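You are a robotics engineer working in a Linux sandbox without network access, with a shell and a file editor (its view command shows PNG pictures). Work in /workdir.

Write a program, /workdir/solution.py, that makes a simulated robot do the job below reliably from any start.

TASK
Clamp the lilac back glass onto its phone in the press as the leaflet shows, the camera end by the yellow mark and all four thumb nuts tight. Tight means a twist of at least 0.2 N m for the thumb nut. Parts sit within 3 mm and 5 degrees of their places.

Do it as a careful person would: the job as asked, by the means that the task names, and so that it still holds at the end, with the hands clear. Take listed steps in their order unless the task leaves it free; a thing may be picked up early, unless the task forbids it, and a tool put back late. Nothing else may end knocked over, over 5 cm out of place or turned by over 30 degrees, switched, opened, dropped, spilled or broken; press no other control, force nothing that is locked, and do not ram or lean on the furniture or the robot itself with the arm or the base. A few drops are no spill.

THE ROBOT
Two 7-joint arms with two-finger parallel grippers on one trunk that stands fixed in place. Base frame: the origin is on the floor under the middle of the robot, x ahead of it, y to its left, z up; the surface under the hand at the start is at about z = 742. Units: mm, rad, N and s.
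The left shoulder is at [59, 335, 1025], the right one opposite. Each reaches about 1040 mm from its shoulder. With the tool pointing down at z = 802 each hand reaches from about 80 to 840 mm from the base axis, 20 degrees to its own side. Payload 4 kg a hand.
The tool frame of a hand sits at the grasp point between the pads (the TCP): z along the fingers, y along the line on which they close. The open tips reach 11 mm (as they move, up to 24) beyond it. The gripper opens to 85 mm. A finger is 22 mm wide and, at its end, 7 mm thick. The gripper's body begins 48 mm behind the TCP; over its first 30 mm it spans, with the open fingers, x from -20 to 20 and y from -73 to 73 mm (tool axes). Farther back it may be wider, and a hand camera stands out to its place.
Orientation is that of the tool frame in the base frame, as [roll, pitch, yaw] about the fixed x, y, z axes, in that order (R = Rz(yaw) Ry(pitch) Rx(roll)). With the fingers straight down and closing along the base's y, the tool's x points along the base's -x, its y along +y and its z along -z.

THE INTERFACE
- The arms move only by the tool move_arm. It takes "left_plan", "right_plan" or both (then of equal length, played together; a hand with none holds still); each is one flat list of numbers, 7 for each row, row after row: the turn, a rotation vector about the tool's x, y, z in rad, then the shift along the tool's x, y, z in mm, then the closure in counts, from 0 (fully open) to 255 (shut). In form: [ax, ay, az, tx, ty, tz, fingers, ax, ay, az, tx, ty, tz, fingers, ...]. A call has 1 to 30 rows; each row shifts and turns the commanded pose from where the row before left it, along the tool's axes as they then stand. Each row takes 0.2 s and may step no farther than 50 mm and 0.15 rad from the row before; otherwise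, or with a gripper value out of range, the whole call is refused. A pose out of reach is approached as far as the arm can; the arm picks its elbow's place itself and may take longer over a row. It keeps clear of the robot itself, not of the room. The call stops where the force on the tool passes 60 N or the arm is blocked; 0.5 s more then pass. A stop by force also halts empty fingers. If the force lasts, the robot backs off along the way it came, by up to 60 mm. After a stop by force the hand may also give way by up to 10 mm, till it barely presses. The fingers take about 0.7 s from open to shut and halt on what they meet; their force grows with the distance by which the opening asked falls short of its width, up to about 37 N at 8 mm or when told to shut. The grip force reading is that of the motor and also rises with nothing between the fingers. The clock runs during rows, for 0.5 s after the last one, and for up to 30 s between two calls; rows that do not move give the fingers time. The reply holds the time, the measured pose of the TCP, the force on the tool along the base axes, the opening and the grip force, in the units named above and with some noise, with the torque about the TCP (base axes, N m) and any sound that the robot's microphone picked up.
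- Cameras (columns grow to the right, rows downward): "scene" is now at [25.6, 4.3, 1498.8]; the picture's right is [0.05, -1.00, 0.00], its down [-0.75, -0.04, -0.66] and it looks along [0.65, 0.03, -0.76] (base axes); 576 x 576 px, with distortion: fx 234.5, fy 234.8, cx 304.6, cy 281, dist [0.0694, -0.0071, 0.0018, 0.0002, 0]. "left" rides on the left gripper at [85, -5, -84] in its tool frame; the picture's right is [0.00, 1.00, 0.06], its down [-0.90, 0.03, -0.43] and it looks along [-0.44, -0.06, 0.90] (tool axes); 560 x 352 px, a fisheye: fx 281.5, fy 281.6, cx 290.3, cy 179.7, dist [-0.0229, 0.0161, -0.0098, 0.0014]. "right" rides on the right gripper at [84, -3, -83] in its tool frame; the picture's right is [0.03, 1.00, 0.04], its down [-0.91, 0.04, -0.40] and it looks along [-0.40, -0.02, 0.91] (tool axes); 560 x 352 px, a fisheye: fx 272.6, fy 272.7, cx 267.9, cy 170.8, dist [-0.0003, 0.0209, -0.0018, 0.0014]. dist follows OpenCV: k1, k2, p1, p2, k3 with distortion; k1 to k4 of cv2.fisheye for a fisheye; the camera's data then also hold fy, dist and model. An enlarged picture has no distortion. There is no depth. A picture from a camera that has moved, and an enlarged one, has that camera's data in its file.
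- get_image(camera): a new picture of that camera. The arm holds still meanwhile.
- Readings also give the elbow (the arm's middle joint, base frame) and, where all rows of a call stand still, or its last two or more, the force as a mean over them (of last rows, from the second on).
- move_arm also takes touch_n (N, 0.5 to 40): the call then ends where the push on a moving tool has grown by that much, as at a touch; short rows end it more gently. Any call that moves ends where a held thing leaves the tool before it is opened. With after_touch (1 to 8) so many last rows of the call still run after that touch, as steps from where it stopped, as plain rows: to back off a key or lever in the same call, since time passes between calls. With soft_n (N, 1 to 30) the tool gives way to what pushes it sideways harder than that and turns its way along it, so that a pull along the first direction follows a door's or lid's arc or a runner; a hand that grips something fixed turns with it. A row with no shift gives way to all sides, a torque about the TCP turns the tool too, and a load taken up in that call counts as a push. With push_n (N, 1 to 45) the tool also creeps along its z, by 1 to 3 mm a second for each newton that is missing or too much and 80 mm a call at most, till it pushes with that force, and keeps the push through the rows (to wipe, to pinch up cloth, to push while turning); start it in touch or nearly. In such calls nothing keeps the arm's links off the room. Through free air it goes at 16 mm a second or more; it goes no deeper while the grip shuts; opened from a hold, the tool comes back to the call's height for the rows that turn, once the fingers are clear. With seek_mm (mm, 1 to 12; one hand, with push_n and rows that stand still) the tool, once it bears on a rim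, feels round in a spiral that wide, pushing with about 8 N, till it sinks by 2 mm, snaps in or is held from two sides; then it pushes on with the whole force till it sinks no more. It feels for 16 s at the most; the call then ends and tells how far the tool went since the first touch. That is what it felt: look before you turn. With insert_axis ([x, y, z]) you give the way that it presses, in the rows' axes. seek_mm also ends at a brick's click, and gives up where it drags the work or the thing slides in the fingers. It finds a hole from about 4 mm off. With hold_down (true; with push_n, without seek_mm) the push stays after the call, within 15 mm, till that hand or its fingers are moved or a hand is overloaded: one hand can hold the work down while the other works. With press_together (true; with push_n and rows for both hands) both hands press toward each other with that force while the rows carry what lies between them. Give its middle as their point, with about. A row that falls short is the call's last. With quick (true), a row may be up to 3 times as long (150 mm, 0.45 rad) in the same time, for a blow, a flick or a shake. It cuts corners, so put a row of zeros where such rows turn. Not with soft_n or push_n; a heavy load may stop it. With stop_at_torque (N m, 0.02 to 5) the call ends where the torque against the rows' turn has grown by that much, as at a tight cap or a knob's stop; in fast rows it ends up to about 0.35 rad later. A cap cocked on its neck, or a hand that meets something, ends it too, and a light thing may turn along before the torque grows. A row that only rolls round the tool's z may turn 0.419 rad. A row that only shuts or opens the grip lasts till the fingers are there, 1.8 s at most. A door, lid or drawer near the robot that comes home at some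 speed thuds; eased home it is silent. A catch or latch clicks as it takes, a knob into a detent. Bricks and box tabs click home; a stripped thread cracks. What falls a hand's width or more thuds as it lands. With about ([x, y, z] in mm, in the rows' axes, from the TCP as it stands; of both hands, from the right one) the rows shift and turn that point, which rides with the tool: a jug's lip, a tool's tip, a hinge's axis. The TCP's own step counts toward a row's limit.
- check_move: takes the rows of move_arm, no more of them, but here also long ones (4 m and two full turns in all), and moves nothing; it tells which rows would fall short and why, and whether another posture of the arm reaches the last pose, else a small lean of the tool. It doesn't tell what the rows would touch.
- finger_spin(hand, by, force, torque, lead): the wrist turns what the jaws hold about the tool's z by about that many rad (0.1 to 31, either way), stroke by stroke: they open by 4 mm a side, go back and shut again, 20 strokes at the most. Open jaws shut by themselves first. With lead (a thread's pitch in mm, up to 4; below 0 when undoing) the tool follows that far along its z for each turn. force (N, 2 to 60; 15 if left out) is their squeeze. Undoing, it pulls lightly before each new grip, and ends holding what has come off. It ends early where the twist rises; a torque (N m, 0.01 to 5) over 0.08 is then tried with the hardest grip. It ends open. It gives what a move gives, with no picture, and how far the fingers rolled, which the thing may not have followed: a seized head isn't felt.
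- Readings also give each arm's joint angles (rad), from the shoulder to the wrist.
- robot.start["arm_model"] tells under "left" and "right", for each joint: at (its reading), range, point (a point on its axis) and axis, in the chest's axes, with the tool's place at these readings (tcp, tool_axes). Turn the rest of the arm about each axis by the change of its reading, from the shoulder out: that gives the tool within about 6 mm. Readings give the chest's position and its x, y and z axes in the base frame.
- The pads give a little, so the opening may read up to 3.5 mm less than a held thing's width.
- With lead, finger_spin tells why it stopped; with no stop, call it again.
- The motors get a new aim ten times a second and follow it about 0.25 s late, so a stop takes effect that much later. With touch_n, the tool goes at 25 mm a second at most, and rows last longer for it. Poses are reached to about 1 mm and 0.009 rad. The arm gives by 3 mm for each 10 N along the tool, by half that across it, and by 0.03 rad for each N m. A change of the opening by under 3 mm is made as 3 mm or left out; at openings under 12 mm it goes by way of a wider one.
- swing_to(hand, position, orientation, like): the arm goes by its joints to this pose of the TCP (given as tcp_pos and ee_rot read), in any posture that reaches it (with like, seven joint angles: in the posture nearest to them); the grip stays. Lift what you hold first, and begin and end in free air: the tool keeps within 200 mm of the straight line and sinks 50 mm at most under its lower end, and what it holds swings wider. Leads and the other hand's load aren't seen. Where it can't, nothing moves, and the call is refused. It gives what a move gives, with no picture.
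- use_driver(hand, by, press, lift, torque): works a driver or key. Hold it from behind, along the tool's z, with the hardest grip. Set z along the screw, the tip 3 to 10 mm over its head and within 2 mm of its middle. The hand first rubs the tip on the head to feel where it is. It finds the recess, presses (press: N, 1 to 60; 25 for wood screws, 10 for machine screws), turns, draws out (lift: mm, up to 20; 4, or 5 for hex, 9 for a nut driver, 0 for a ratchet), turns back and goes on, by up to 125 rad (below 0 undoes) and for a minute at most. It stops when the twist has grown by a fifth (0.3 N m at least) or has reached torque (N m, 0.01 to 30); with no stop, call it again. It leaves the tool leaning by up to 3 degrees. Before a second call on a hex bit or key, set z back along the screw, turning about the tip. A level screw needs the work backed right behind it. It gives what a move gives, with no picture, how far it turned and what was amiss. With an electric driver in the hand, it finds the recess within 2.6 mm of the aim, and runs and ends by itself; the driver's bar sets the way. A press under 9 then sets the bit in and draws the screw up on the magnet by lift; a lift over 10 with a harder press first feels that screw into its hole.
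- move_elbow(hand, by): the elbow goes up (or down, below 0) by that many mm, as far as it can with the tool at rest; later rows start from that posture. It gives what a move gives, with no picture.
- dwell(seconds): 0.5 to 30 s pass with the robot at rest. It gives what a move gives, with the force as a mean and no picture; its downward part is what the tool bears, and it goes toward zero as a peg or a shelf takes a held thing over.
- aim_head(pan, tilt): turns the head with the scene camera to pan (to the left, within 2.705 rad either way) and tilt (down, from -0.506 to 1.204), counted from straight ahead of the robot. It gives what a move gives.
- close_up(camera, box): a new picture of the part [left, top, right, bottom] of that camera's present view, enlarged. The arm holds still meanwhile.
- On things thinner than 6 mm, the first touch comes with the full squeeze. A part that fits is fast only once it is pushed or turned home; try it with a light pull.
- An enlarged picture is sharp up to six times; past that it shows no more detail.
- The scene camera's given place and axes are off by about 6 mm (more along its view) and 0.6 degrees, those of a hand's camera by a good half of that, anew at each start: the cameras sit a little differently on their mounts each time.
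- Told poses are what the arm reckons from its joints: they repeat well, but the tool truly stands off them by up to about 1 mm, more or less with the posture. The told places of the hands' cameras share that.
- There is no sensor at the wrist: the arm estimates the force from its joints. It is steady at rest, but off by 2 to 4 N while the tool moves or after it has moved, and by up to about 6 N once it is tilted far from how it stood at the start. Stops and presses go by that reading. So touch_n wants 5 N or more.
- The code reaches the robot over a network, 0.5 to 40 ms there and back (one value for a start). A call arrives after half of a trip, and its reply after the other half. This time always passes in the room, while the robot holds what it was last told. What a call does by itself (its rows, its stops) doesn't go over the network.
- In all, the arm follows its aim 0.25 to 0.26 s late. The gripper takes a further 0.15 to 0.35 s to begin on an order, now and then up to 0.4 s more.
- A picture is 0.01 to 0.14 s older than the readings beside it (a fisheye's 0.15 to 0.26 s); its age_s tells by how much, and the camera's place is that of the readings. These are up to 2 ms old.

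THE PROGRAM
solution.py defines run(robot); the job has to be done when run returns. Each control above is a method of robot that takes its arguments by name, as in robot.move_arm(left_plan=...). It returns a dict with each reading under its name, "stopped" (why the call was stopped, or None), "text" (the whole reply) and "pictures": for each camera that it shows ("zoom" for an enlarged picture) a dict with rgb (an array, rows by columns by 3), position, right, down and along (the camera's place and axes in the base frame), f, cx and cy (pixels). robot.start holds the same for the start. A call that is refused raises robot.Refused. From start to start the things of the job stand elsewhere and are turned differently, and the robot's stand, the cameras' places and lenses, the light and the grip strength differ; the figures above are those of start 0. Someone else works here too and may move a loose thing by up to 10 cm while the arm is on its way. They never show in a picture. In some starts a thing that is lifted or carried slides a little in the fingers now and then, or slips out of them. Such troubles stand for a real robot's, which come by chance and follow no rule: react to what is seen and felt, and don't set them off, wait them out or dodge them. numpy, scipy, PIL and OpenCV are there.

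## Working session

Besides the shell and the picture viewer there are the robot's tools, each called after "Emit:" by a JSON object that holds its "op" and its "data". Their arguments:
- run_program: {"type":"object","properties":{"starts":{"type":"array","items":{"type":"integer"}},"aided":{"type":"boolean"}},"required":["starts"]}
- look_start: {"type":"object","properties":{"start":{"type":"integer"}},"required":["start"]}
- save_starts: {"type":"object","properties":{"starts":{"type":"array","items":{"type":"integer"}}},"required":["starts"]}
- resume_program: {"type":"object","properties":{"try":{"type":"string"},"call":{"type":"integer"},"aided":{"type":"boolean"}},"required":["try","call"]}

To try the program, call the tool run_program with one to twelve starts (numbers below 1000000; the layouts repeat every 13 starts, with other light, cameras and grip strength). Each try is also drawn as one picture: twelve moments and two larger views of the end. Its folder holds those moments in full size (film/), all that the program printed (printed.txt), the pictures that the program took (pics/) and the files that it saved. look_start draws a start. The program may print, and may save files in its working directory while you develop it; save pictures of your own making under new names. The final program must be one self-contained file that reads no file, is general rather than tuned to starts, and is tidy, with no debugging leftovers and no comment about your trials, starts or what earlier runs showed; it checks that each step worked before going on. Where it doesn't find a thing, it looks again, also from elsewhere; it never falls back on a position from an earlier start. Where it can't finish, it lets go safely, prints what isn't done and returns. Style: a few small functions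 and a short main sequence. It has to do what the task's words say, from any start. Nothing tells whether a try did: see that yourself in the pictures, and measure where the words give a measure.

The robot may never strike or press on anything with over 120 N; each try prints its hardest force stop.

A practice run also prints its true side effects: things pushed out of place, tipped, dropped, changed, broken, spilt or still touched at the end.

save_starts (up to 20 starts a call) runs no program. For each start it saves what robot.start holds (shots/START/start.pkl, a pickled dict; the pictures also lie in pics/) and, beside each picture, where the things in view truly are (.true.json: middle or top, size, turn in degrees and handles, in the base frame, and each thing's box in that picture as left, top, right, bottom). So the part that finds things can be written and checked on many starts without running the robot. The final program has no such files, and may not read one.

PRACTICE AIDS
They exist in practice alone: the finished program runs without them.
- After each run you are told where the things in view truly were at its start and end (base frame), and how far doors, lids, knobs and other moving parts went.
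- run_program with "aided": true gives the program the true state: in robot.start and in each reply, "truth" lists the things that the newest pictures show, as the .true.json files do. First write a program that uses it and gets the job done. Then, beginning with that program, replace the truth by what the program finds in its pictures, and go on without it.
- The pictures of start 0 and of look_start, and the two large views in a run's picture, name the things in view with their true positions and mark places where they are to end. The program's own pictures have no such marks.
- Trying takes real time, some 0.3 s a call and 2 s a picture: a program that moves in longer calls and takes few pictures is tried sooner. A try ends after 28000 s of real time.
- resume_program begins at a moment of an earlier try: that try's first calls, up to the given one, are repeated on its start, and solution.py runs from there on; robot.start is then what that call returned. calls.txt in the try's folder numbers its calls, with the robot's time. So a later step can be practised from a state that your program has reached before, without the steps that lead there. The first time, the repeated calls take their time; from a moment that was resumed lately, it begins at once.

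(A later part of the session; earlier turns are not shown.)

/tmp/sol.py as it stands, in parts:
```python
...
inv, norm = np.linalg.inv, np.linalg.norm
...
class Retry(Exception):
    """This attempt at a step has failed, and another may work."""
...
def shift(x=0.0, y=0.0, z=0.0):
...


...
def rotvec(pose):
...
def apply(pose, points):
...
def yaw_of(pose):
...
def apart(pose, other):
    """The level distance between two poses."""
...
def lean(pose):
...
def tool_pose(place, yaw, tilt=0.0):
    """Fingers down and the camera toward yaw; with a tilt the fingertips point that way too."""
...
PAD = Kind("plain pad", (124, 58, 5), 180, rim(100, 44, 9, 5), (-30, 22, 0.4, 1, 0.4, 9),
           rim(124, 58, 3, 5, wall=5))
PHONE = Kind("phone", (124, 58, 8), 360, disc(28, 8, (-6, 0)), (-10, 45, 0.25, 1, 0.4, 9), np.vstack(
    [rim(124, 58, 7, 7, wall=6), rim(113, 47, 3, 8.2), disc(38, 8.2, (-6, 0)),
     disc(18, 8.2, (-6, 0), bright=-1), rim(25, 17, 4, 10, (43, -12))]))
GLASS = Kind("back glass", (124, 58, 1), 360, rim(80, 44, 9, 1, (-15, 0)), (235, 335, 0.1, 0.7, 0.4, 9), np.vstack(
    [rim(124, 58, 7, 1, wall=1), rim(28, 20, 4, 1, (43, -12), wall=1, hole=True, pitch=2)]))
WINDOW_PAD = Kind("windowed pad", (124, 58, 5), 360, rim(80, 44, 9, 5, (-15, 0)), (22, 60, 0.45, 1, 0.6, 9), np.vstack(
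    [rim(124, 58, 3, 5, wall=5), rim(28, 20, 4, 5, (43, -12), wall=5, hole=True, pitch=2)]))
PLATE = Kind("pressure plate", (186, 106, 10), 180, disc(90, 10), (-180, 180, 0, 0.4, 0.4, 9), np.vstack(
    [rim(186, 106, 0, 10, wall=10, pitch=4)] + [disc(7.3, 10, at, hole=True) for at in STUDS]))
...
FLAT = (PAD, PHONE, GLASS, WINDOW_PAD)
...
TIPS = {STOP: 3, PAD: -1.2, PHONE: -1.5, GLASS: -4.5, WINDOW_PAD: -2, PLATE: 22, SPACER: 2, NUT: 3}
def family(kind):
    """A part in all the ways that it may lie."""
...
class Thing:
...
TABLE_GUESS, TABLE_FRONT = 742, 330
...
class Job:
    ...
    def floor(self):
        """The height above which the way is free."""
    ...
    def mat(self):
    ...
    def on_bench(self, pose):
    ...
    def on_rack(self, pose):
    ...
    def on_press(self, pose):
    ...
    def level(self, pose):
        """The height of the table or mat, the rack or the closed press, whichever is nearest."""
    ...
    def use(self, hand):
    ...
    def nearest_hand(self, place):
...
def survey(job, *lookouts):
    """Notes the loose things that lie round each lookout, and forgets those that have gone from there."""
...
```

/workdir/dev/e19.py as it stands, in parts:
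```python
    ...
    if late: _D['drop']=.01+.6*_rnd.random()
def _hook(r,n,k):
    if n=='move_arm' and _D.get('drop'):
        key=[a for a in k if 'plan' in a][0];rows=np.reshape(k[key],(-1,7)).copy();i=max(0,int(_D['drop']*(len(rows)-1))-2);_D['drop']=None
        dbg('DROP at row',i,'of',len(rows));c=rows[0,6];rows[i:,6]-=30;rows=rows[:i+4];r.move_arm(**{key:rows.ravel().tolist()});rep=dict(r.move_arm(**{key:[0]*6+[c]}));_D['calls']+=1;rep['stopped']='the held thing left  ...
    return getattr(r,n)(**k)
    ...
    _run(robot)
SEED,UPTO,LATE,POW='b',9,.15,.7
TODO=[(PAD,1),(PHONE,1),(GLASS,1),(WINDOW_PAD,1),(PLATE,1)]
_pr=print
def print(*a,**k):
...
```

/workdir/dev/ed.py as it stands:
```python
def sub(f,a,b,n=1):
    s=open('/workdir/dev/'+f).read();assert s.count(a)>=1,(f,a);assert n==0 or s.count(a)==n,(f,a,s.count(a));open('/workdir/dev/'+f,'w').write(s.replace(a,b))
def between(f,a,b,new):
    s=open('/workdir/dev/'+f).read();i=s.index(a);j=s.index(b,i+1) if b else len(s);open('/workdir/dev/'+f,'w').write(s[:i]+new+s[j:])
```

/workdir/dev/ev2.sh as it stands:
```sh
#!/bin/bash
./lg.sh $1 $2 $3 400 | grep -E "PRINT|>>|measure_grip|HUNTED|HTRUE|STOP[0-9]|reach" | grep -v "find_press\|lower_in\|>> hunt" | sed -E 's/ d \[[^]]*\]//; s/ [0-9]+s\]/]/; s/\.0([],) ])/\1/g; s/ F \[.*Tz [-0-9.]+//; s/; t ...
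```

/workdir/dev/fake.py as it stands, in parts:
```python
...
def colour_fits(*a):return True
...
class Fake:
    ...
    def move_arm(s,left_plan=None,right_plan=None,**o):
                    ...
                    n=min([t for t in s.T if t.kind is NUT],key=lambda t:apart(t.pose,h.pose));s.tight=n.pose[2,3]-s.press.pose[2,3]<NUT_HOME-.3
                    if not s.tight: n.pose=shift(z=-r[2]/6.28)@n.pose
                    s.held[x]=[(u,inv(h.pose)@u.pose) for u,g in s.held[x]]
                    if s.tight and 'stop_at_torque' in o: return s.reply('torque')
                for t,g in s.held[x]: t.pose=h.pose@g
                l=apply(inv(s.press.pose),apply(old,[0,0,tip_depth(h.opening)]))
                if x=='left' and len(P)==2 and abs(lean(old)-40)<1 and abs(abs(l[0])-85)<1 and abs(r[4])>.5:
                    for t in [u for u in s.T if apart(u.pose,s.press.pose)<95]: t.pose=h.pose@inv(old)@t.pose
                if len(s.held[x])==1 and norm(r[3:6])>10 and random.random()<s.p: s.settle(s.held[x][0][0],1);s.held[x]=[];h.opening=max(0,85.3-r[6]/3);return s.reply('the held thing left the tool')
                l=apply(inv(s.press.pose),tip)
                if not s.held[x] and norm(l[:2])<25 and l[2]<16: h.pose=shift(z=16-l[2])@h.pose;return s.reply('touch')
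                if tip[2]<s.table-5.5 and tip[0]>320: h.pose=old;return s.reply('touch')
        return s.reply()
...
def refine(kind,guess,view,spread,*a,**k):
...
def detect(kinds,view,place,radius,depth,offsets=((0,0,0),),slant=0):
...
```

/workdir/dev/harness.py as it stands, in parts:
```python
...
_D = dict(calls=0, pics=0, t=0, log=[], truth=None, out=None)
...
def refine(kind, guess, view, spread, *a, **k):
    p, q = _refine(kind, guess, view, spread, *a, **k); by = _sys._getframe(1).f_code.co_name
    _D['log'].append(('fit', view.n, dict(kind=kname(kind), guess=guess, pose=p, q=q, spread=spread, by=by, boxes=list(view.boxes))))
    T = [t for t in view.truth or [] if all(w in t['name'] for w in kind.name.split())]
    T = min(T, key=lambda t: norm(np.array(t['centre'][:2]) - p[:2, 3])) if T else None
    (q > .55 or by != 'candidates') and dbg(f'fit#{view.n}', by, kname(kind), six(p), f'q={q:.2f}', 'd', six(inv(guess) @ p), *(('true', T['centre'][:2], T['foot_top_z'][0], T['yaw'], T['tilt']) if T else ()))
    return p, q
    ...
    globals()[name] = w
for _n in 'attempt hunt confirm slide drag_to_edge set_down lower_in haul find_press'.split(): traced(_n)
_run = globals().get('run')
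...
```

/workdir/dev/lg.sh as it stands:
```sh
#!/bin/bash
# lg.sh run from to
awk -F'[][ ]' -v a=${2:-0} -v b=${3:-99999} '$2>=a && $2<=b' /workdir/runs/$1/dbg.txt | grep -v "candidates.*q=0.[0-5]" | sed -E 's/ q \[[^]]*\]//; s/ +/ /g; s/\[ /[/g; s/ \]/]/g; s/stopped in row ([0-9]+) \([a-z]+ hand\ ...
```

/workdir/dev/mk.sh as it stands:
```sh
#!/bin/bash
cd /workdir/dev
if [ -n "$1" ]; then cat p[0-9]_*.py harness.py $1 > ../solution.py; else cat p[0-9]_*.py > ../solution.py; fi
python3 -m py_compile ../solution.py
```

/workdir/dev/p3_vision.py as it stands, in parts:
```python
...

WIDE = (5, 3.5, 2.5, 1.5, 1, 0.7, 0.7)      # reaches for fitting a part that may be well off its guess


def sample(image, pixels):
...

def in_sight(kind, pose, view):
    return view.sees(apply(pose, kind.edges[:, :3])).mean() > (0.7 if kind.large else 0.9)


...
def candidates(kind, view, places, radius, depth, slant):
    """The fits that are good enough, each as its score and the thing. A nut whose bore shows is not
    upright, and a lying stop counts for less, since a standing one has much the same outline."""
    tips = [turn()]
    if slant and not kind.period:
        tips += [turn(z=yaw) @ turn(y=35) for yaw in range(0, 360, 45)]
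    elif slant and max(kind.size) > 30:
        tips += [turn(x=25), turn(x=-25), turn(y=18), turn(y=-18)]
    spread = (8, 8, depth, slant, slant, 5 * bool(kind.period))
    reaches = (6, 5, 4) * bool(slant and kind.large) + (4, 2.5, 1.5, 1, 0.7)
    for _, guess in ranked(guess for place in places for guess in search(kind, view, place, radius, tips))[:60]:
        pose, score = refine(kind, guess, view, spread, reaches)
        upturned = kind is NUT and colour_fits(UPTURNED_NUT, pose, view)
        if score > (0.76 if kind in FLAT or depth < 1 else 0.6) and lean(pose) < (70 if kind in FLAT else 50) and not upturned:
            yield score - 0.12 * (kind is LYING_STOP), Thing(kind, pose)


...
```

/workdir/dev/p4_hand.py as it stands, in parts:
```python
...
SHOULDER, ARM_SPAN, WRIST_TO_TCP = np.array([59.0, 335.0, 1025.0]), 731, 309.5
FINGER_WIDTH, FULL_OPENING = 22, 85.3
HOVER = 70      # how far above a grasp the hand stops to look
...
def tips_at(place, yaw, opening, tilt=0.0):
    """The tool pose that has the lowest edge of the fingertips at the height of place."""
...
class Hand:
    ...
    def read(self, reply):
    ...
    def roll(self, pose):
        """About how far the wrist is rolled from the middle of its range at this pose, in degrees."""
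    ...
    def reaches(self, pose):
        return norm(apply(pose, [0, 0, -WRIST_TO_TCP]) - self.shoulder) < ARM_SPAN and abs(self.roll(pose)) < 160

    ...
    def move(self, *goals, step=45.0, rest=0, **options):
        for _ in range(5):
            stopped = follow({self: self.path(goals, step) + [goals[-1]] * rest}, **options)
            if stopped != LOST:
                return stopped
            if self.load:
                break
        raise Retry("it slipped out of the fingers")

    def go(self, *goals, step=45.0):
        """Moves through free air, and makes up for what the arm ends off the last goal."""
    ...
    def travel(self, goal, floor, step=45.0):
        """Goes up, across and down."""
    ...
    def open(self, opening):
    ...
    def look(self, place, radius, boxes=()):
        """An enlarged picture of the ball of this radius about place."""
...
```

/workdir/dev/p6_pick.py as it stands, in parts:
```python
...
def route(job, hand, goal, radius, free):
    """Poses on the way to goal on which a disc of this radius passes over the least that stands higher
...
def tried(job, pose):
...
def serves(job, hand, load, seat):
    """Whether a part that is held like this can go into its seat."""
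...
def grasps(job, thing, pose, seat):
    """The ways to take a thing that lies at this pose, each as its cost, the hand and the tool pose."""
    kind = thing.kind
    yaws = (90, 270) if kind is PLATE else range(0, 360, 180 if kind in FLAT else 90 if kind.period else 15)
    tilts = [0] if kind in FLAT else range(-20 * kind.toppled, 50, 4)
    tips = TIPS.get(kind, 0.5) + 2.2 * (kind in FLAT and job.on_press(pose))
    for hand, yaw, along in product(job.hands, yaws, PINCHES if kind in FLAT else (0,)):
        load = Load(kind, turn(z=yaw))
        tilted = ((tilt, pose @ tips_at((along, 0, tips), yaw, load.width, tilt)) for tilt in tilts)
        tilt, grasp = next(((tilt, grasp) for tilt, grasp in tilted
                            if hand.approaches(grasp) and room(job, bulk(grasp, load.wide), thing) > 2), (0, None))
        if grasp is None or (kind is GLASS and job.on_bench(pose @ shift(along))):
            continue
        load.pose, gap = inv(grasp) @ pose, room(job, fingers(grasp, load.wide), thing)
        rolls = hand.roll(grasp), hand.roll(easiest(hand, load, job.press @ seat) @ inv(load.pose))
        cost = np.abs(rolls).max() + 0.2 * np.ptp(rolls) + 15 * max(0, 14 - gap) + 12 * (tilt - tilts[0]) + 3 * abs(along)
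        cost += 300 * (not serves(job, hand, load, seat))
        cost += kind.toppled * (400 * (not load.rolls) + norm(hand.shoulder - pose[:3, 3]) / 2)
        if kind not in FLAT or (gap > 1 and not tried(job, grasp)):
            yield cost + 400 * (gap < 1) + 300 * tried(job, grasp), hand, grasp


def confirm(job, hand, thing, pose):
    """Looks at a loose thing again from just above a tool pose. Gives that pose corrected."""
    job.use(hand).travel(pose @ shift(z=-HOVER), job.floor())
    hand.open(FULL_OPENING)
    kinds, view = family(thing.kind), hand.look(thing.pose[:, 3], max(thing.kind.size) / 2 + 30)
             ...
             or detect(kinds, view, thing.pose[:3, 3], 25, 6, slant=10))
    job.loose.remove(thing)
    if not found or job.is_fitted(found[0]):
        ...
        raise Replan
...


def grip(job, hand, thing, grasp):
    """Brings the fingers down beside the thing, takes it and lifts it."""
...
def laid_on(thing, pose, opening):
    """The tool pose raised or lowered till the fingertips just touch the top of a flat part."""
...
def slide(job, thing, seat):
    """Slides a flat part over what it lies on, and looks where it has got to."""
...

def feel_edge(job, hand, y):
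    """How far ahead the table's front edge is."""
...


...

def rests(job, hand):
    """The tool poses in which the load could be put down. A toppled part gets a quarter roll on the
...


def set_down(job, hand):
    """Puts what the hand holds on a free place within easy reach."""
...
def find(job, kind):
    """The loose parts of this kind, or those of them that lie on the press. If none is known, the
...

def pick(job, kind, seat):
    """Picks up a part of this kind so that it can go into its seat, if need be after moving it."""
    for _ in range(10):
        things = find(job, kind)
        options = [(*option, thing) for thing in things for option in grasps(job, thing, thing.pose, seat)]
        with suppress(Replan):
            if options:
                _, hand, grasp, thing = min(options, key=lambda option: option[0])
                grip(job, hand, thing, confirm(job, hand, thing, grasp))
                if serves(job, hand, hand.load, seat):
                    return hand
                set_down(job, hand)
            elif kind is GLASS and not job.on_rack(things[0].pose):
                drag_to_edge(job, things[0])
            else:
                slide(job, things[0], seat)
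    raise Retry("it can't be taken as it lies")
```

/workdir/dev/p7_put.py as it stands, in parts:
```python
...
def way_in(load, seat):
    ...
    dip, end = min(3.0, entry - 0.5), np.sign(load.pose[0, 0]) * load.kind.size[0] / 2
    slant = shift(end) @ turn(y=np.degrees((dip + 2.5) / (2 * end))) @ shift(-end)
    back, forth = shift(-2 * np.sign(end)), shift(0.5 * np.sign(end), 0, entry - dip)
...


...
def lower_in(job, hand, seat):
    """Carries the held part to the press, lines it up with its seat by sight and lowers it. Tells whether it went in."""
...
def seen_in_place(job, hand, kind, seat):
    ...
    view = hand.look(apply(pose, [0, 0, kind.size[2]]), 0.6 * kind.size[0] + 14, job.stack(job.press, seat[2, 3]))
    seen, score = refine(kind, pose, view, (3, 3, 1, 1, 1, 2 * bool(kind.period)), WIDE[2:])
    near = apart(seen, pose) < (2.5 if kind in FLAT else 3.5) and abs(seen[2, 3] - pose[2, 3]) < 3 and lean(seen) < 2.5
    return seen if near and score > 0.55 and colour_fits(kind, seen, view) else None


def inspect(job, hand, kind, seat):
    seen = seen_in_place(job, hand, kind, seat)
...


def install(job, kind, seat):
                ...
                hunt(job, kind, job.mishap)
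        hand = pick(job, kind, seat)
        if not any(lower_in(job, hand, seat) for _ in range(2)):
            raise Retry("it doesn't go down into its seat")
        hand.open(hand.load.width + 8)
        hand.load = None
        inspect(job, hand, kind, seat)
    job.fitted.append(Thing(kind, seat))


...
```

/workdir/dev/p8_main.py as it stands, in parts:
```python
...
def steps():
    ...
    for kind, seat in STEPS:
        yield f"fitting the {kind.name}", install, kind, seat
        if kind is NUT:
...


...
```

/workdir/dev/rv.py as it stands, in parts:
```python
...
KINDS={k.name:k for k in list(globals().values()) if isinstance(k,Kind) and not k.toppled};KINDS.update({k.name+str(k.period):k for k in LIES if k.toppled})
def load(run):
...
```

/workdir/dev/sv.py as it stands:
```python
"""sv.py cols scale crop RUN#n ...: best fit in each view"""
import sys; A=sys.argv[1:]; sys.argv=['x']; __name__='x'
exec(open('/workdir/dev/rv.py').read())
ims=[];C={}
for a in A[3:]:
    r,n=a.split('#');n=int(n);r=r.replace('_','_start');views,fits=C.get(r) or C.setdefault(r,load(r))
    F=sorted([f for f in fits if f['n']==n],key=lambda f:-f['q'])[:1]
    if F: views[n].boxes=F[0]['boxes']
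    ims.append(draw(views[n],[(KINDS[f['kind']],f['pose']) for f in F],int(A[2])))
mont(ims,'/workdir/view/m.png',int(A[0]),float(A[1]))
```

```bash
cd /workdir/dev && ./lg.sh 035_start10 252 268 140 | grep -v "candidates [^b]" | sed 's/ F \[.*//; s/ d \[.*//' | uniq -w 24 | grep "fit#" ; python3 sv.py 3 0.8 0 035_4#60 035_4#61 035_10#56
```

```text
[252 543s] fit#55 candidates back glass [698.4 238. 757.3 -0.2 -11.7 100.] q=1.00
[254 576s] fit#56 candidates back glass [695.8 248.7 759.3 0.2 -12.3 99.9] q=0.69
[256 581s] fit#57 candidates back glass [696.6 240. 747.6 0. 0. 101.1] q=0.63
[259 593s] fit#58 candidates back glass [699.4 236.5 762. 0. 0. 103.3] q=0.66
[261 604s] fit#59 candidates back glass [699.6 240. 764.7 0. 0. 101.8] q=0.80
[263 617s] fit#60 candidates back glass [697.8 237.8 756.6 -0.1 -12.1 99.9] q=1.00
```

View /workdir/view/m.png

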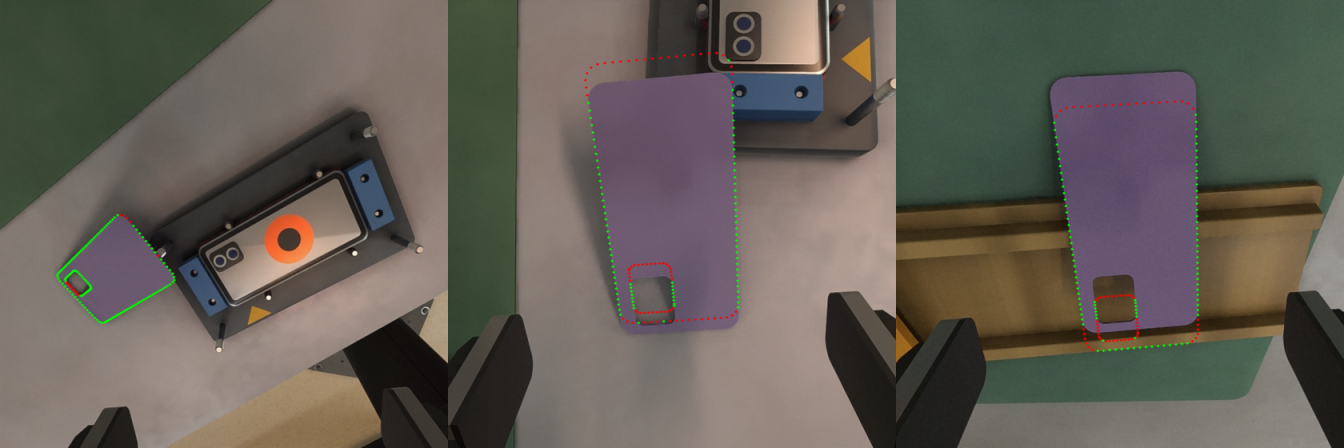

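```bash
cd /workdir/dev && f(){ ./ev2.sh 035_start$1 $2 $3 ${4:-110} | grep -v "t6 STOP\|>> attempt\|measure\|HTRUE" | sed 's/fitting the //; s/back glass/G/g; s/the held thing //; s/hand out of reach,approached as far as the arm can//'; }; f 3 130 267 | grep -v ">> confirm" | head -14; echo; for s in 1 2 3 4 5 6 7 8 9 10 11 12; do grep "HTRUE" ../runs/035_start$s/dbg.txt -B1 | grep HUNTED | grep -v glass | head -4 | sed -E "s/^.*HUNTED [0-9]+s/$s/; s/\.[0-9]?//g; s/ +/ /g" | cut -c1-60 | tr '\n' ';'; done
```

```text
[137] PRINT plain pad: it slipped out of the fingers
[180] HUNTED 28s plain pad [498.3 77.9 794.6 -6.3 -8.4 81.5]
[214] HUNTED 26s plain pad [497.9 77.7 793.2 -6.3 -8.4 81.5]
[245] HUNTED 23s plain pad [473.9 86.3 768.4 -0.8 -8.3 81.5]

1 plain pad [547 44 751 17 0 83];2 phone [508 94 788 11 -19 93 ];3 plain pad [498 77 794 -6 -8 81];3 plain pad [497 77 793 -6 -8 81];3 plain pad [473 86 768 -0 -8 81];3 phone [472 72 769 0 -5 81 ];4 end stop180 [699 129 775 -13 2 76] end stop [685 131 746 1;4 plain pad [476 59 770 -1 -9 82 ];5 phone [ 644 211 743 -2 10 -111 ];6 pressure plate [637 -83 755 -0 4 80];8 plain pad [469 13 758 -1 -8 95];9 end stop180 [740 127 766 -16 2 90] end stop [721 124 724 0;9 plain pad [549 40 741 18 -0 78];10 plain pad [549 21 749 18 0 89 ];11 plain pad [476 75 773 -1 -9 78];
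```

```bash
cd /workdir/dev && cat > edit.py <<'E'
from ed import *
sub('p3_vision.py','''def in_sight(''','''def best_fit(kind, guess, view, spread, reaches):
    """As refine. Where only part of a flat thing's outline fits, it is also tried a little farther along its length."""
    fits = [refine(kind, guess, view, spread, reaches)]
    if kind in FLAT and 0.5 < fits[0][1] < SURE:
        fits += [refine(kind, fits[0][0] @ shift(x), view, spread, reaches) for x in (-9, 9)]
    return max(fits, key=lambda fit: fit[1])


def in_sight(''')
sub('p3_vision.py','''well off its guess
''','''well off its guess
SURE = 0.85                                 # the agreement from which a fit leaves no doubt
''')
sub('p3_vision.py','pose, score = refine(kind, guess, view, spread, reaches)\n        upt','pose, score = best_fit(kind, guess, view, spread, reaches)\n        upt')
sub('p7_put.py','seen, score = refine(kind, pose, view, (3, 3, 1, 1, 1, 2 * bool(kind.period)), WIDE[2:])','seen, score = best_fit(kind, pose, view, (3, 3, 1, 1, 1, 2 * bool(kind.period)), WIDE[2:])')
sub('p7_put.py','near and score > 0.55 and','near and score > (SURE if kind in FLAT else 0.55) and')
sub('p4_hand.py','''            if self.load:
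                break
''','''            if self.load:
                break
            goals = goals[np.argmin([norm((goal - self.pose)[:, 3]) for goal in goals]):]
''')
sub('p4_hand.py','return norm(apply(pose, [0, 0, -WRIST_TO_TCP]) - self.shoulder) < ARM_SPAN and','return 250 < norm(apply(pose, [0, 0, -WRIST_TO_TCP]) - self.shoulder) < ARM_SPAN and')
between('p6_pick.py','def confirm(','    job.loose.remove(thing)','''def seen_again(job, thing, view):
    """What lies about where a loose thing was. One that lies level is taken to be at the height of what bears it."""
    if thing.kind.large and lean(thing.pose) > 1:
        pose, score = best_fit(thing.kind, thing.pose, view, (4, 4, 4, 3, 3, 3), WIDE)
        if score > SURE - 0.05 and lean(pose) > 1:
            return [Thing(thing.kind, pose)]
    return (detect(family(thing.kind), view, np.r_[thing.pose[:2, 3], job.level(thing.pose)], 25, 0.1)
            or detect(family(thing.kind), view, thing.pose[:3, 3], 25, 6, slant=10))


def confirm(job, hand, thing, pose):
    """Looks at a loose thing again from just above a tool pose. Gives that pose corrected."""
    job.use(hand).travel(pose @ shift(z=-HOVER), job.floor())
    hand.open(FULL_OPENING)
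    found = seen_again(job, thing, hand.look(thing.pose[:, 3], max(thing.kind.size) / 2 + 30))
''')
sub('p6_pick.py','''        if kind not in FLAT or (gap > 1 and not tried(job, grasp)):''','''        stranded = kind is GLASS and job.on_bench(pose) and not direct
        if kind not in FLAT or (gap > 1 and not tried(job, grasp) and not stranded):''')
sub('p6_pick.py','''        cost += 300 * (not serves(job, hand, load, seat))
        cost += kind.toppled * (400 * (not load.rolls) + norm(hand.shoulder - pose[:3, 3]) / 2)
''','''        direct = serves(job, hand, load, seat)
        cost += (not direct) * (150 + norm(hand.shoulder - pose[:3, 3]) / 2) + 400 * (kind.toppled and not load.rolls)
''')
between('p6_pick.py','def feel_edge(','def rests(','''def feel_edge(job, y):
    """How far ahead the table's front edge is. The nearer arm would have to fold too far for that."""
    hand = job.nearest_hand(np.array([0, -y]))
    probe = tips_at((TABLE_FRONT - 70, y, hand.table - 8), 0, FULL_OPENING)
    job.use(hand).travel(shift(z=25) @ probe, job.floor())
    hand.open(FULL_OPENING)
    if hand.move(probe, step=5, touch_n=8) or not hand.move(shift(140) @ probe, step=4, touch_n=7):
        raise Retry("the table's edge can't be felt")
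    edge = hand.pose[0, 3] + FINGER_WIDTH / 2
    hand.move(shift(-15) @ hand.aim)
    return edge


def drag(job, glass, goal, opening, along=0):
    """Sets the fingertips on the glass, this far from its middle, and drags it to goal."""
    hand = job.nearest_hand(glass.pose[:, 3])
    press = min((tips_at((along, 0, 1), yaw, opening) for yaw in (90, -90)),
                key=lambda pose: max(abs(hand.roll(at @ pose)) for at in (glass.pose, goal)))
    start = confirm(job, hand, glass, glass.pose @ press)
    start = laid_on(glass, tool_pose(start[:, 3], yaw_of(start)), opening)
    hand.open(opening)
    hand.go(shift(z=15) @ start)
    hand.move(shift(z=-5) @ start, step=3, touch_n=6)
    short = apart(start, goal) < 50
    way = [goal @ press] if short else route(job, hand, goal @ press, 66, job.mat())
    hand.move(hand.aim, *[shift(z=hand.aim[2, 3] - pose[2, 3]) @ pose for pose in way],
              step=3 if short else 8, rest=2, push_n=5 if job.on_press(goal) else 9)
    hand.move(shift(z=30) @ hand.aim, step=10)


def drag_to_edge(job, glass):
    """Drags the glass toward the table's front edge, camera end last. Once it is lined up there, it
    goes part way over, so that the fingers can get beneath it."""
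    x, y = glass.pose[:2, 3]
    goal = shift(TABLE_FRONT + 95, job.press[1, 3] + 200 * job.nearest_hand(glass.pose[:, 3]).sign)
    if x < goal[0, 3] + 30 and abs(y - goal[1, 3]) < 30 and abs(yaw_of(glass.pose)) < 5:
        job.edge = feel_edge(job, y)
        drag(job, glass, shift(job.edge + 11, y), 18, along=16)
    else:
        drag(job, glass, goal, FULL_OPENING)
    survey(job, goal[:2, 3])


def nearly_seated(job, thing, seat):
    off = inv(job.press @ seat) @ thing.pose
    return abs(off[0, 3]) < 45 and abs(off[1, 3]) < 20 and abs(yaw_of(off)) < 25 and lean(off) < 10


''')
between('p6_pick.py','def pick(',None,'''def pick(job, kind, seat):
    """Picks up a part of this kind so that it can go into its seat, if need be after moving it, and gives
    the hand. Glass that lies on the phone can't be pinched; it is slid into its seat, and no hand is given."""
    for _ in range(10):
        things = find(job, kind)
        options = [(*option, thing) for thing in things for option in grasps(job, thing, thing.pose, seat)]
        with suppress(Replan):
            if kind is GLASS and nearly_seated(job, things[0], seat):
                beyond = -2.5 * np.sign(apply(inv(job.press), things[0].pose[:3, 3])[0])
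                drag(job, things[0], job.press @ seat @ shift(beyond), 36)
                job.loose.remove(things[0])
                return None
            if options:
                _, hand, grasp, thing = min(options, key=lambda option: option[0])
                grip(job, hand, thing, confirm(job, hand, thing, grasp))
                if serves(job, hand, hand.load, seat):
                    return hand
                set_down(job, hand)
            elif kind is GLASS and not job.on_rack(things[0].pose):
                drag_to_edge(job, things[0])
            else:
                slide(job, things[0], seat)
    raise Retry("it can't be taken as it lies")


''')
sub('p7_put.py','''        hand = pick(job, kind, seat)
        if not any(lower_in(job, hand, seat) for _ in range(2)):
            raise Retry("it doesn't go down into its seat")
        hand.open(hand.load.width + 8)
        hand.load = None
        inspect(job, hand, kind, seat)
''','''        if hand := pick(job, kind, seat):
            if not any(lower_in(job, hand, seat) for _ in range(2)):
                raise Retry("it doesn't go down into its seat")
            hand.open(hand.load.width + 8)
            hand.load = None
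        inspect(job, job.busy, kind, seat)
''')
sub('harness.py',"by = _sys._getframe(1).f_code.co_name","by = next(n for n in (_sys._getframe(i).f_code.co_name for i in (1, 2, 3)) if n not in ('best_fit', '<listcomp>'))")
sub('harness.py',"drag_to_edge set_down","drag set_down")
sub('e19.py',"def _hook(r,n,k):\n","def _hook(r,n,k):\n    if _tm.time()-_D['t0']>3600: raise RuntimeError('dev time cap')\n")
E
python3 edit.py; python3 fake.py 0.015 39 2>&1 | cut -c1-420 | grep -o "[0-9]*:[0-9/]* placed.*\|Error.*"; cat > t10.py <<'E'
import sys; A=sys.argv[1:]; sys.argv=['x']; __name__='x'
exec(open('/workdir/dev/rv.py').read())
from collections import defaultdict
R=defaultdict(list)
for r in A:
    r=r.split('/')[-1]
    views,fits=load(r);done=set()
    for f in fits:
        if f['by']=='seen_in_place' and KINDS[f['kind']].large and f['n'] not in done:
            done.add(f['n']);k=KINDS[f['kind']];v=views[f['n']];v.boxes=f['boxes'];pose=f['guess']
            seen,q=best_fit(k,pose,v,(3,3,1,1,1,2),WIDE[2:])
            T=[t for t in v.truth or [] if all(w in t['name'] for w in k.name.split())]
            there=any(norm(np.array(t['centre'][:2])-pose[:2,3])<3.3 and abs(t['foot_top_z'][0]-pose[2,3])<3 and t['tilt']<1 for t in T)
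            near = apart(seen, pose) < (2.5 if k in FLAT else 3.5) and abs(seen[2, 3] - pose[2, 3]) < 3 and lean(seen) < 2.5
            ok=bool(near and colour_fits(k,seen,v) and q>(SURE if k in FLAT else .55))
            if there or ok: R[k.name,there,ok].append((q,apart(seen,pose),abs(seen[2,3]-pose[2,3]),lean(seen)))
for k in sorted(R): a=np.array(R[k]);print(k,len(a),'qmin %.2f'%a[:,0].min(),'max d,z,lean',a[:,1:].max(0).round(2).tolist(),'minlean %.2f'%a[:,3].min())
E
python3 t10.py ../runs/030_* ../runs/034_* ../runs/035_start{1,2,3,5,6,7,8,9,10,11,12}
```

```text
9:170/4 placed 4 [] run:1422 attempt:1399 install:1323 pick:1212 ValueError('list.remove(x): x not in list')
('back glass', False, True) 4 qmin 0.97 max d,z,lean [1.24, 1.74, 1.54] minlean 1.12
('back glass', True, True) 12 qmin 0.97 max d,z,lean [1.1, 1.25, 0.52] minlean 0.07
('phone', True, True) 27 qmin 0.93 max d,z,lean [1.39, 1.05, 0.67] minlean 0.20
('plain pad', True, True) 27 qmin 0.90 max d,z,lean [1.56, 1.97, 1.89] minlean 0.06
('pressure plate', False, True) 4 qmin 0.62 max d,z,lean [1.37, 1.16, 1.95] minlean 0.11
('pressure plate', True, True) 15 qmin 0.84 max d,z,lean [1.97, 2.21, 0.39] minlean 0.02
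('windowed pad', False, True) 1 qmin 0.97 max d,z,lean [0.36, 1.59, 1.78] minlean 1.78
('windowed pad', True, True) 17 qmin 0.93 max d,z,lean [1.15, 0.78, 0.35] minlean 0.06
```

```bash
cd /workdir/dev && grep "seen_in_place \(back glass.*q=\(0.9\|1\)\|pressure plate.*q=0.[6-9]\)" ../runs/0{30,34,35}*/dbg.txt | grep -v " 0$" | sed -E 's/ +/ /g; s/\.0//g; s/..\/runs\///; s/dbg.txt://; s/seen_in_place//' | cut -c1-170; grep -n "^def \|^class " /dev/null; python3 - <<'E'
import pickle,glob
for r in sorted(glob.glob('/workdir/runs/030_*')):
    L=[e for e in pickle.load(open(r+'/log.pkl','rb')) if e[0]=='view']
    T=[t for e in L[-6:] for t in e[2]['truth'] if 'glass' in t['name']]
    print(r[-7:],T and {k:v for k,v in T[-1].items() if k not in('name','size','box')})
E
```

```text
030_start1/[226 484s] fit#54  back glass [497.8 73.5 774.2 -0. -1.5 87.6] q=0.97 d [ 1.1 -0.5 1.7 -0. -1.5 0.2] true [498, 74] 772 -92 2
030_start1/[290 580s] fit#70  pressure plate [496.6 73.5 777.4 0.1 -0.1 87.7] q=0.86 d [-0.7 0.2 -1.2 0.1 -0.1 0.3] true [497, 73] 777 -92 1
030_start23/[228 452s] fit#54  back glass [496.3 47.8 770.8 -0. -1.1 90.5] q=0.97 d [ 1.1 -0.2 1.5 -0. -1.1 -0.3] true [496, 48] 769 -90 1
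030_start24/[181 347s] fit#45  back glass [498.2 56.7 779.6 0. -1.3 79.1] q=0.98 d [ 0.9 -0.3 1.6 0. -1.3 0. ] true [498, 57] 777 -101 1
030_start29/[181 346s] fit#45  back glass [499.5 77.8 773.8 0. -1.1 81.4] q=0.98 d [ 1. 0. 1.7 0. -1.1 0. ] true [499, 78] 772 -99 1
035_start5/[540 1178s] fit#104  pressure plate [473. -10. 764.7 0.1 -1.2 87.8] q=0.89 d [ 0.8 -1. -0. 0.1 -1.2 -0.1] true [473, -11] 764 -92 1
035_start8/[443 1013s] fit#99  pressure plate [472.4 -7. 767.7 -0. -1.8 97.8] q=0.83 d [ 1.1 0.9 0.6 -0. -1.8 -0.1] true [472, -8] 765 -82 2
_start0 {'centre': [652.0, 56.0, 772.0], 'yaw': -85.0, 'tilt': 0, 'foot_top_z': [772.0, 773.0]}
_start1 {'centre': [662.0, 78.0, 774.0], 'yaw': -94.0, 'tilt': 0, 'foot_top_z': [773.0, 774.0]}
start19 {'centre': [682.0, 92.0, 776.0], 'yaw': -92.0, 'tilt': 0, 'foot_top_z': [775.0, 776.0]}
start22 {'centre': [683.0, 41.0, 764.0], 'yaw': -105.0, 'tilt': 0, 'foot_top_z': [763.0, 764.0]}
start23 {'centre': [551.0, 44.0, 768.0], 'yaw': -88.0, 'tilt': 0, 'foot_top_z': [768.0, 769.0]}
start24 {'centre': [517.0, -24.0, 777.0], 'yaw': -26.0, 'tilt': 0, 'foot_top_z': [776.0, 777.0]}
start28 {'centre': [701.0, 85.0, 779.0], 'yaw': -92.0, 'tilt': 0, 'foot_top_z': [778.0, 780.0]}
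start29 {'centre': [683.0, 81.0, 773.0], 'yaw': -99.0, 'tilt': 0, 'foot_top_z': [773.0, 774.0]}
```

```bash
cd /workdir/dev && cat > t11.py <<'E'
import sys; A=sys.argv[1:]; sys.argv=['x']; __name__='x'
exec(open('/workdir/dev/rv.py').read())
np.set_printoptions(suppress=True,precision=1)
for r in A:
    L=pickle.load(open(r+'/log.pkl','rb'));V={e[1]:e[2] for e in L if e[0]=='view'};F=[dict(e[2],n=e[1]) for e in L if e[0]=='fit' and e[2]['kind']=='back glass']
    for i,f in enumerate(F):
        if f['by']=='seen_in_place' and f['q']>.9 and F[i-1]['by']=='measure_grip':
            g=F[i-2];a=inv(f['guess'])@g['pose'];b=inv(f['guess'])@f['pose'];t=inv(f['guess'])@V[g['n']]['tool']
            print(r[-11:],V[g['n']]['side'][0],'end %+d'%np.sign(t[0,0]),'along %.0f'%t[0,3],'held',a[:3,3],'%.1f'%rotvec(a)[1],'rest',b[:3,3],'%.1f'%rotvec(b)[1])
E
python3 t11.py ../runs/030_* ../runs/034_* ../runs/035_start{1,2,3,5,6,7,10,12}; ./lg.sh 030_start24 172 180 150 | grep -v "fit#"
```

```text
/030_start1 l end -1 along 1 held [ 1.  -0.4  3.2] -0.5 rest [ 1.1 -0.5  1.7] -1.5
030_start19 l end -1 along -1 held [-0.1 -0.8  2.2] 0.2 rest [0.  0.2 0.1] 0.0
030_start22 l end -1 along 0 held [ 0.1 -0.6  2.4] -1.0 rest [ 0.2 -0.3  0.3] 0.1
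030_start23 l end -1 along 1 held [ 1.1 -0.8  3.3] -0.2 rest [ 1.1 -0.2  1.5] -1.1
030_start24 l end -1 along 1 held [ 0.9 -0.3  2.7] -0.1 rest [ 0.9 -0.3  1.6] -1.3
030_start28 l end -1 along 1 held [-0.4  0.1  1.1] -0.1 rest [-0.7  0.8  0.2] 0.1
030_start29 l end -1 along 1 held [ 0.7 -0.1  3.4] -0.3 rest [1.  0.  1.7] -1.1
034_start20 l end -1 along -13 held [-0.2  0.2  0.5] 0.1 rest [-0.5  0.3  0.5] -0.1
034_start24 r end +1 along -26 held [0.9 0.1 2.5] -0.1 rest [ 0.7 -0.1  0.4] -0.1
/035_start1 r end +1 along 1 held [ 0.5 -0.5  0.6] -0.3 rest [ 0.7 -0.6  0.1] -0.1
/035_start3 l end -1 along -1 held [-0.1 -0.2  1.9] -0.2 rest [-0.1  0.3  1.2] 0.2
/035_start5 r end +1 along -27 held [ 0.2 -0.2  2.8] -0.2 rest [ 0.3 -0.4  0.3] 0.1
/035_start6 r end +1 along -29 held [-0.1 -0.5  3.4] 0.3 rest [-0.1 -0.4  0.8] -0.1
/035_start7 r end +1 along -2 held [-1.9  0.5  8.3] 2.0 rest [0.3 1.1 0.3] -0.0
035_start10 l end -1 along -11 held [ 0.4 -0.6  2.8] 0.2 rest [ 0.7 -0.4  0.3] 0.0
035_start12 r end +1 along -27 held [ 0.2 -0.4  3.3] 0.2 rest [-0.2 -0.7  0.8] -0.1
[173 339s] l [498.4 57.4 801.3] [179.7 2.2 -100.9] w 58.0 21.8 F [-0.8,0.8,-2.2] Tz 0.21 
[175 340s] l [498.4 57.4 801.5] [179.7 2.2 -100.9] w 58.0 21.4 F [-1.0,0.8,-2.1] Tz 0.21 
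[176 343s] l [498.2 57.2 795.6] [-179.9 0. -100.8] w 58.0 21.6 F [-1.5,2.8,4.8] Tz 0.16 t13
[177 344s] l [498.2 57.2 795.6] [-179.9 0. -100.8] w 58.0 21.4 F [-1.7,2.5,4.6] Tz 0.16 t13
[179 345s] l [498.1 57.2 795.6] [180. 0. -100.8] w 65.9 0.0 F [-1.2,1.0,-1.1] Tz 0.12 
[180 347s] l [498.1 55.7 863.1] [179.9 -0.1 -100.8] w 65.9 0.0 F [0.0,1.3,-0.7] Tz -0.03 
```

```bash
cd /workdir/dev && cat > edit.py <<'E'
from ed import *
sub('p6_pick.py','''                job.loose.remove(things[0])
''','')
sub('p7_put.py','np.degrees((dip + 2.5) / (2 * end))','np.degrees((dip + 1.3 - TIPS[load.kind]) / (2 * end))')
between('p7_put.py','    near = apart(seen, pose)','def inspect(','''    off = inv(pose) @ seen
    near = norm(off[:2, 3]) < (2.5 if kind in FLAT else 3.5) and abs(off[2, 3]) < 3
    level = lean(off) < 2.5 and (kind not in (GLASS, WINDOW_PAD) or abs(rotvec(off)[1]) < 0.65)
    return seen if near and level and score > (SURE if kind in FLAT else 0.55) and colour_fits(kind, seen, view) else None


''')
sub('e19.py',"SEED,UPTO,LATE,POW='b',9,.15,.7","SEED,UPTO,LATE,POW='c',8,.2,.8")
sub('e19.py',"TODO=[(PAD,1),(PHONE,1),(GLASS,1),(WINDOW_PAD,1),(PLATE,1)]","TODO=[(PAD,0),(PHONE,1),(GLASS,2),(WINDOW_PAD,1)]")
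E
python3 edit.py; python3 fake.py 0.015 39 2>&1 | cut -c1-420 | grep -o "[0-9]*:[0-9/]* placed.*\|Error.*"; ./mk.sh e19.py;  grep -h "seen_in_place windowed pad.*q=\(0.9\|1\)" ../runs/0{30,34,35}*/dbg.txt | sed -E 's/.* d \[//; s/\].*//' | awk '{printf "%s ",$5}'
```

```text
9:251/4 placed 4 ['Stopped, as fitting the back glass failed again and again. Not done: f', "fitting the back glass: it doesn't sit in its place"] 
16:278/5 placed 5 ['Stopped, as fitting the back glass failed again and again. Not done: f', "fitting the back glass: it doesn't sit in its place"] 
21:265/3 placed 5 ['Stopped, as fitting the back glass failed again and again. Not done: f', "fitting the back glass: it doesn't sit in its place"] 
32:282/8 placed 5 ['Stopped, as fitting the back glass failed again and again. Not done: f', "fitting the back glass: it doesn't sit in its place"] 
0.2 0.2 0.2 -0.2 0.3 0.2 0.3 0.1 0.2 -0.3 0.2 0. 0.1 -0. -0.2 0.1 -0.1 -1.8 
```

```bash
cd /workdir/dev && cat > edit.py <<'E'
from ed import *
sub('p6_pick.py','''                beyond = -2.5 * np.sign(apply(inv(job.press), things[0].pose[:3, 3])[0])
                drag(job, things[0], job.press @ seat @ shift(beyond), 36)
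''','''                way = (job.press - things[0].pose)[:2, 3]
                drag(job, things[0], shift(*2.4 * way / (norm(way) + 0.2)) @ job.press @ seat, 36)
''')
E
python3 edit.py; python3 fake.py 0.015 26 2>&1 | cut -c1-420 | grep -o "[0-9]*:[0-9/]* placed.*\|Error.*"; ./mk.sh e19.py
```

```text
9:251/4 placed 4 ['Stopped, as fitting the back glass failed again and again. Not done: f', "fitting the back glass: it doesn't sit in its place"] 
16:278/5 placed 5 ['Stopped, as fitting the back glass failed again and again. Not done: f', "fitting the back glass: it doesn't sit in its place"] 
21:265/3 placed 5 ['Stopped, as fitting the back glass failed again and again. Not done: f', "fitting the back glass: it doesn't sit in its place"] 
```

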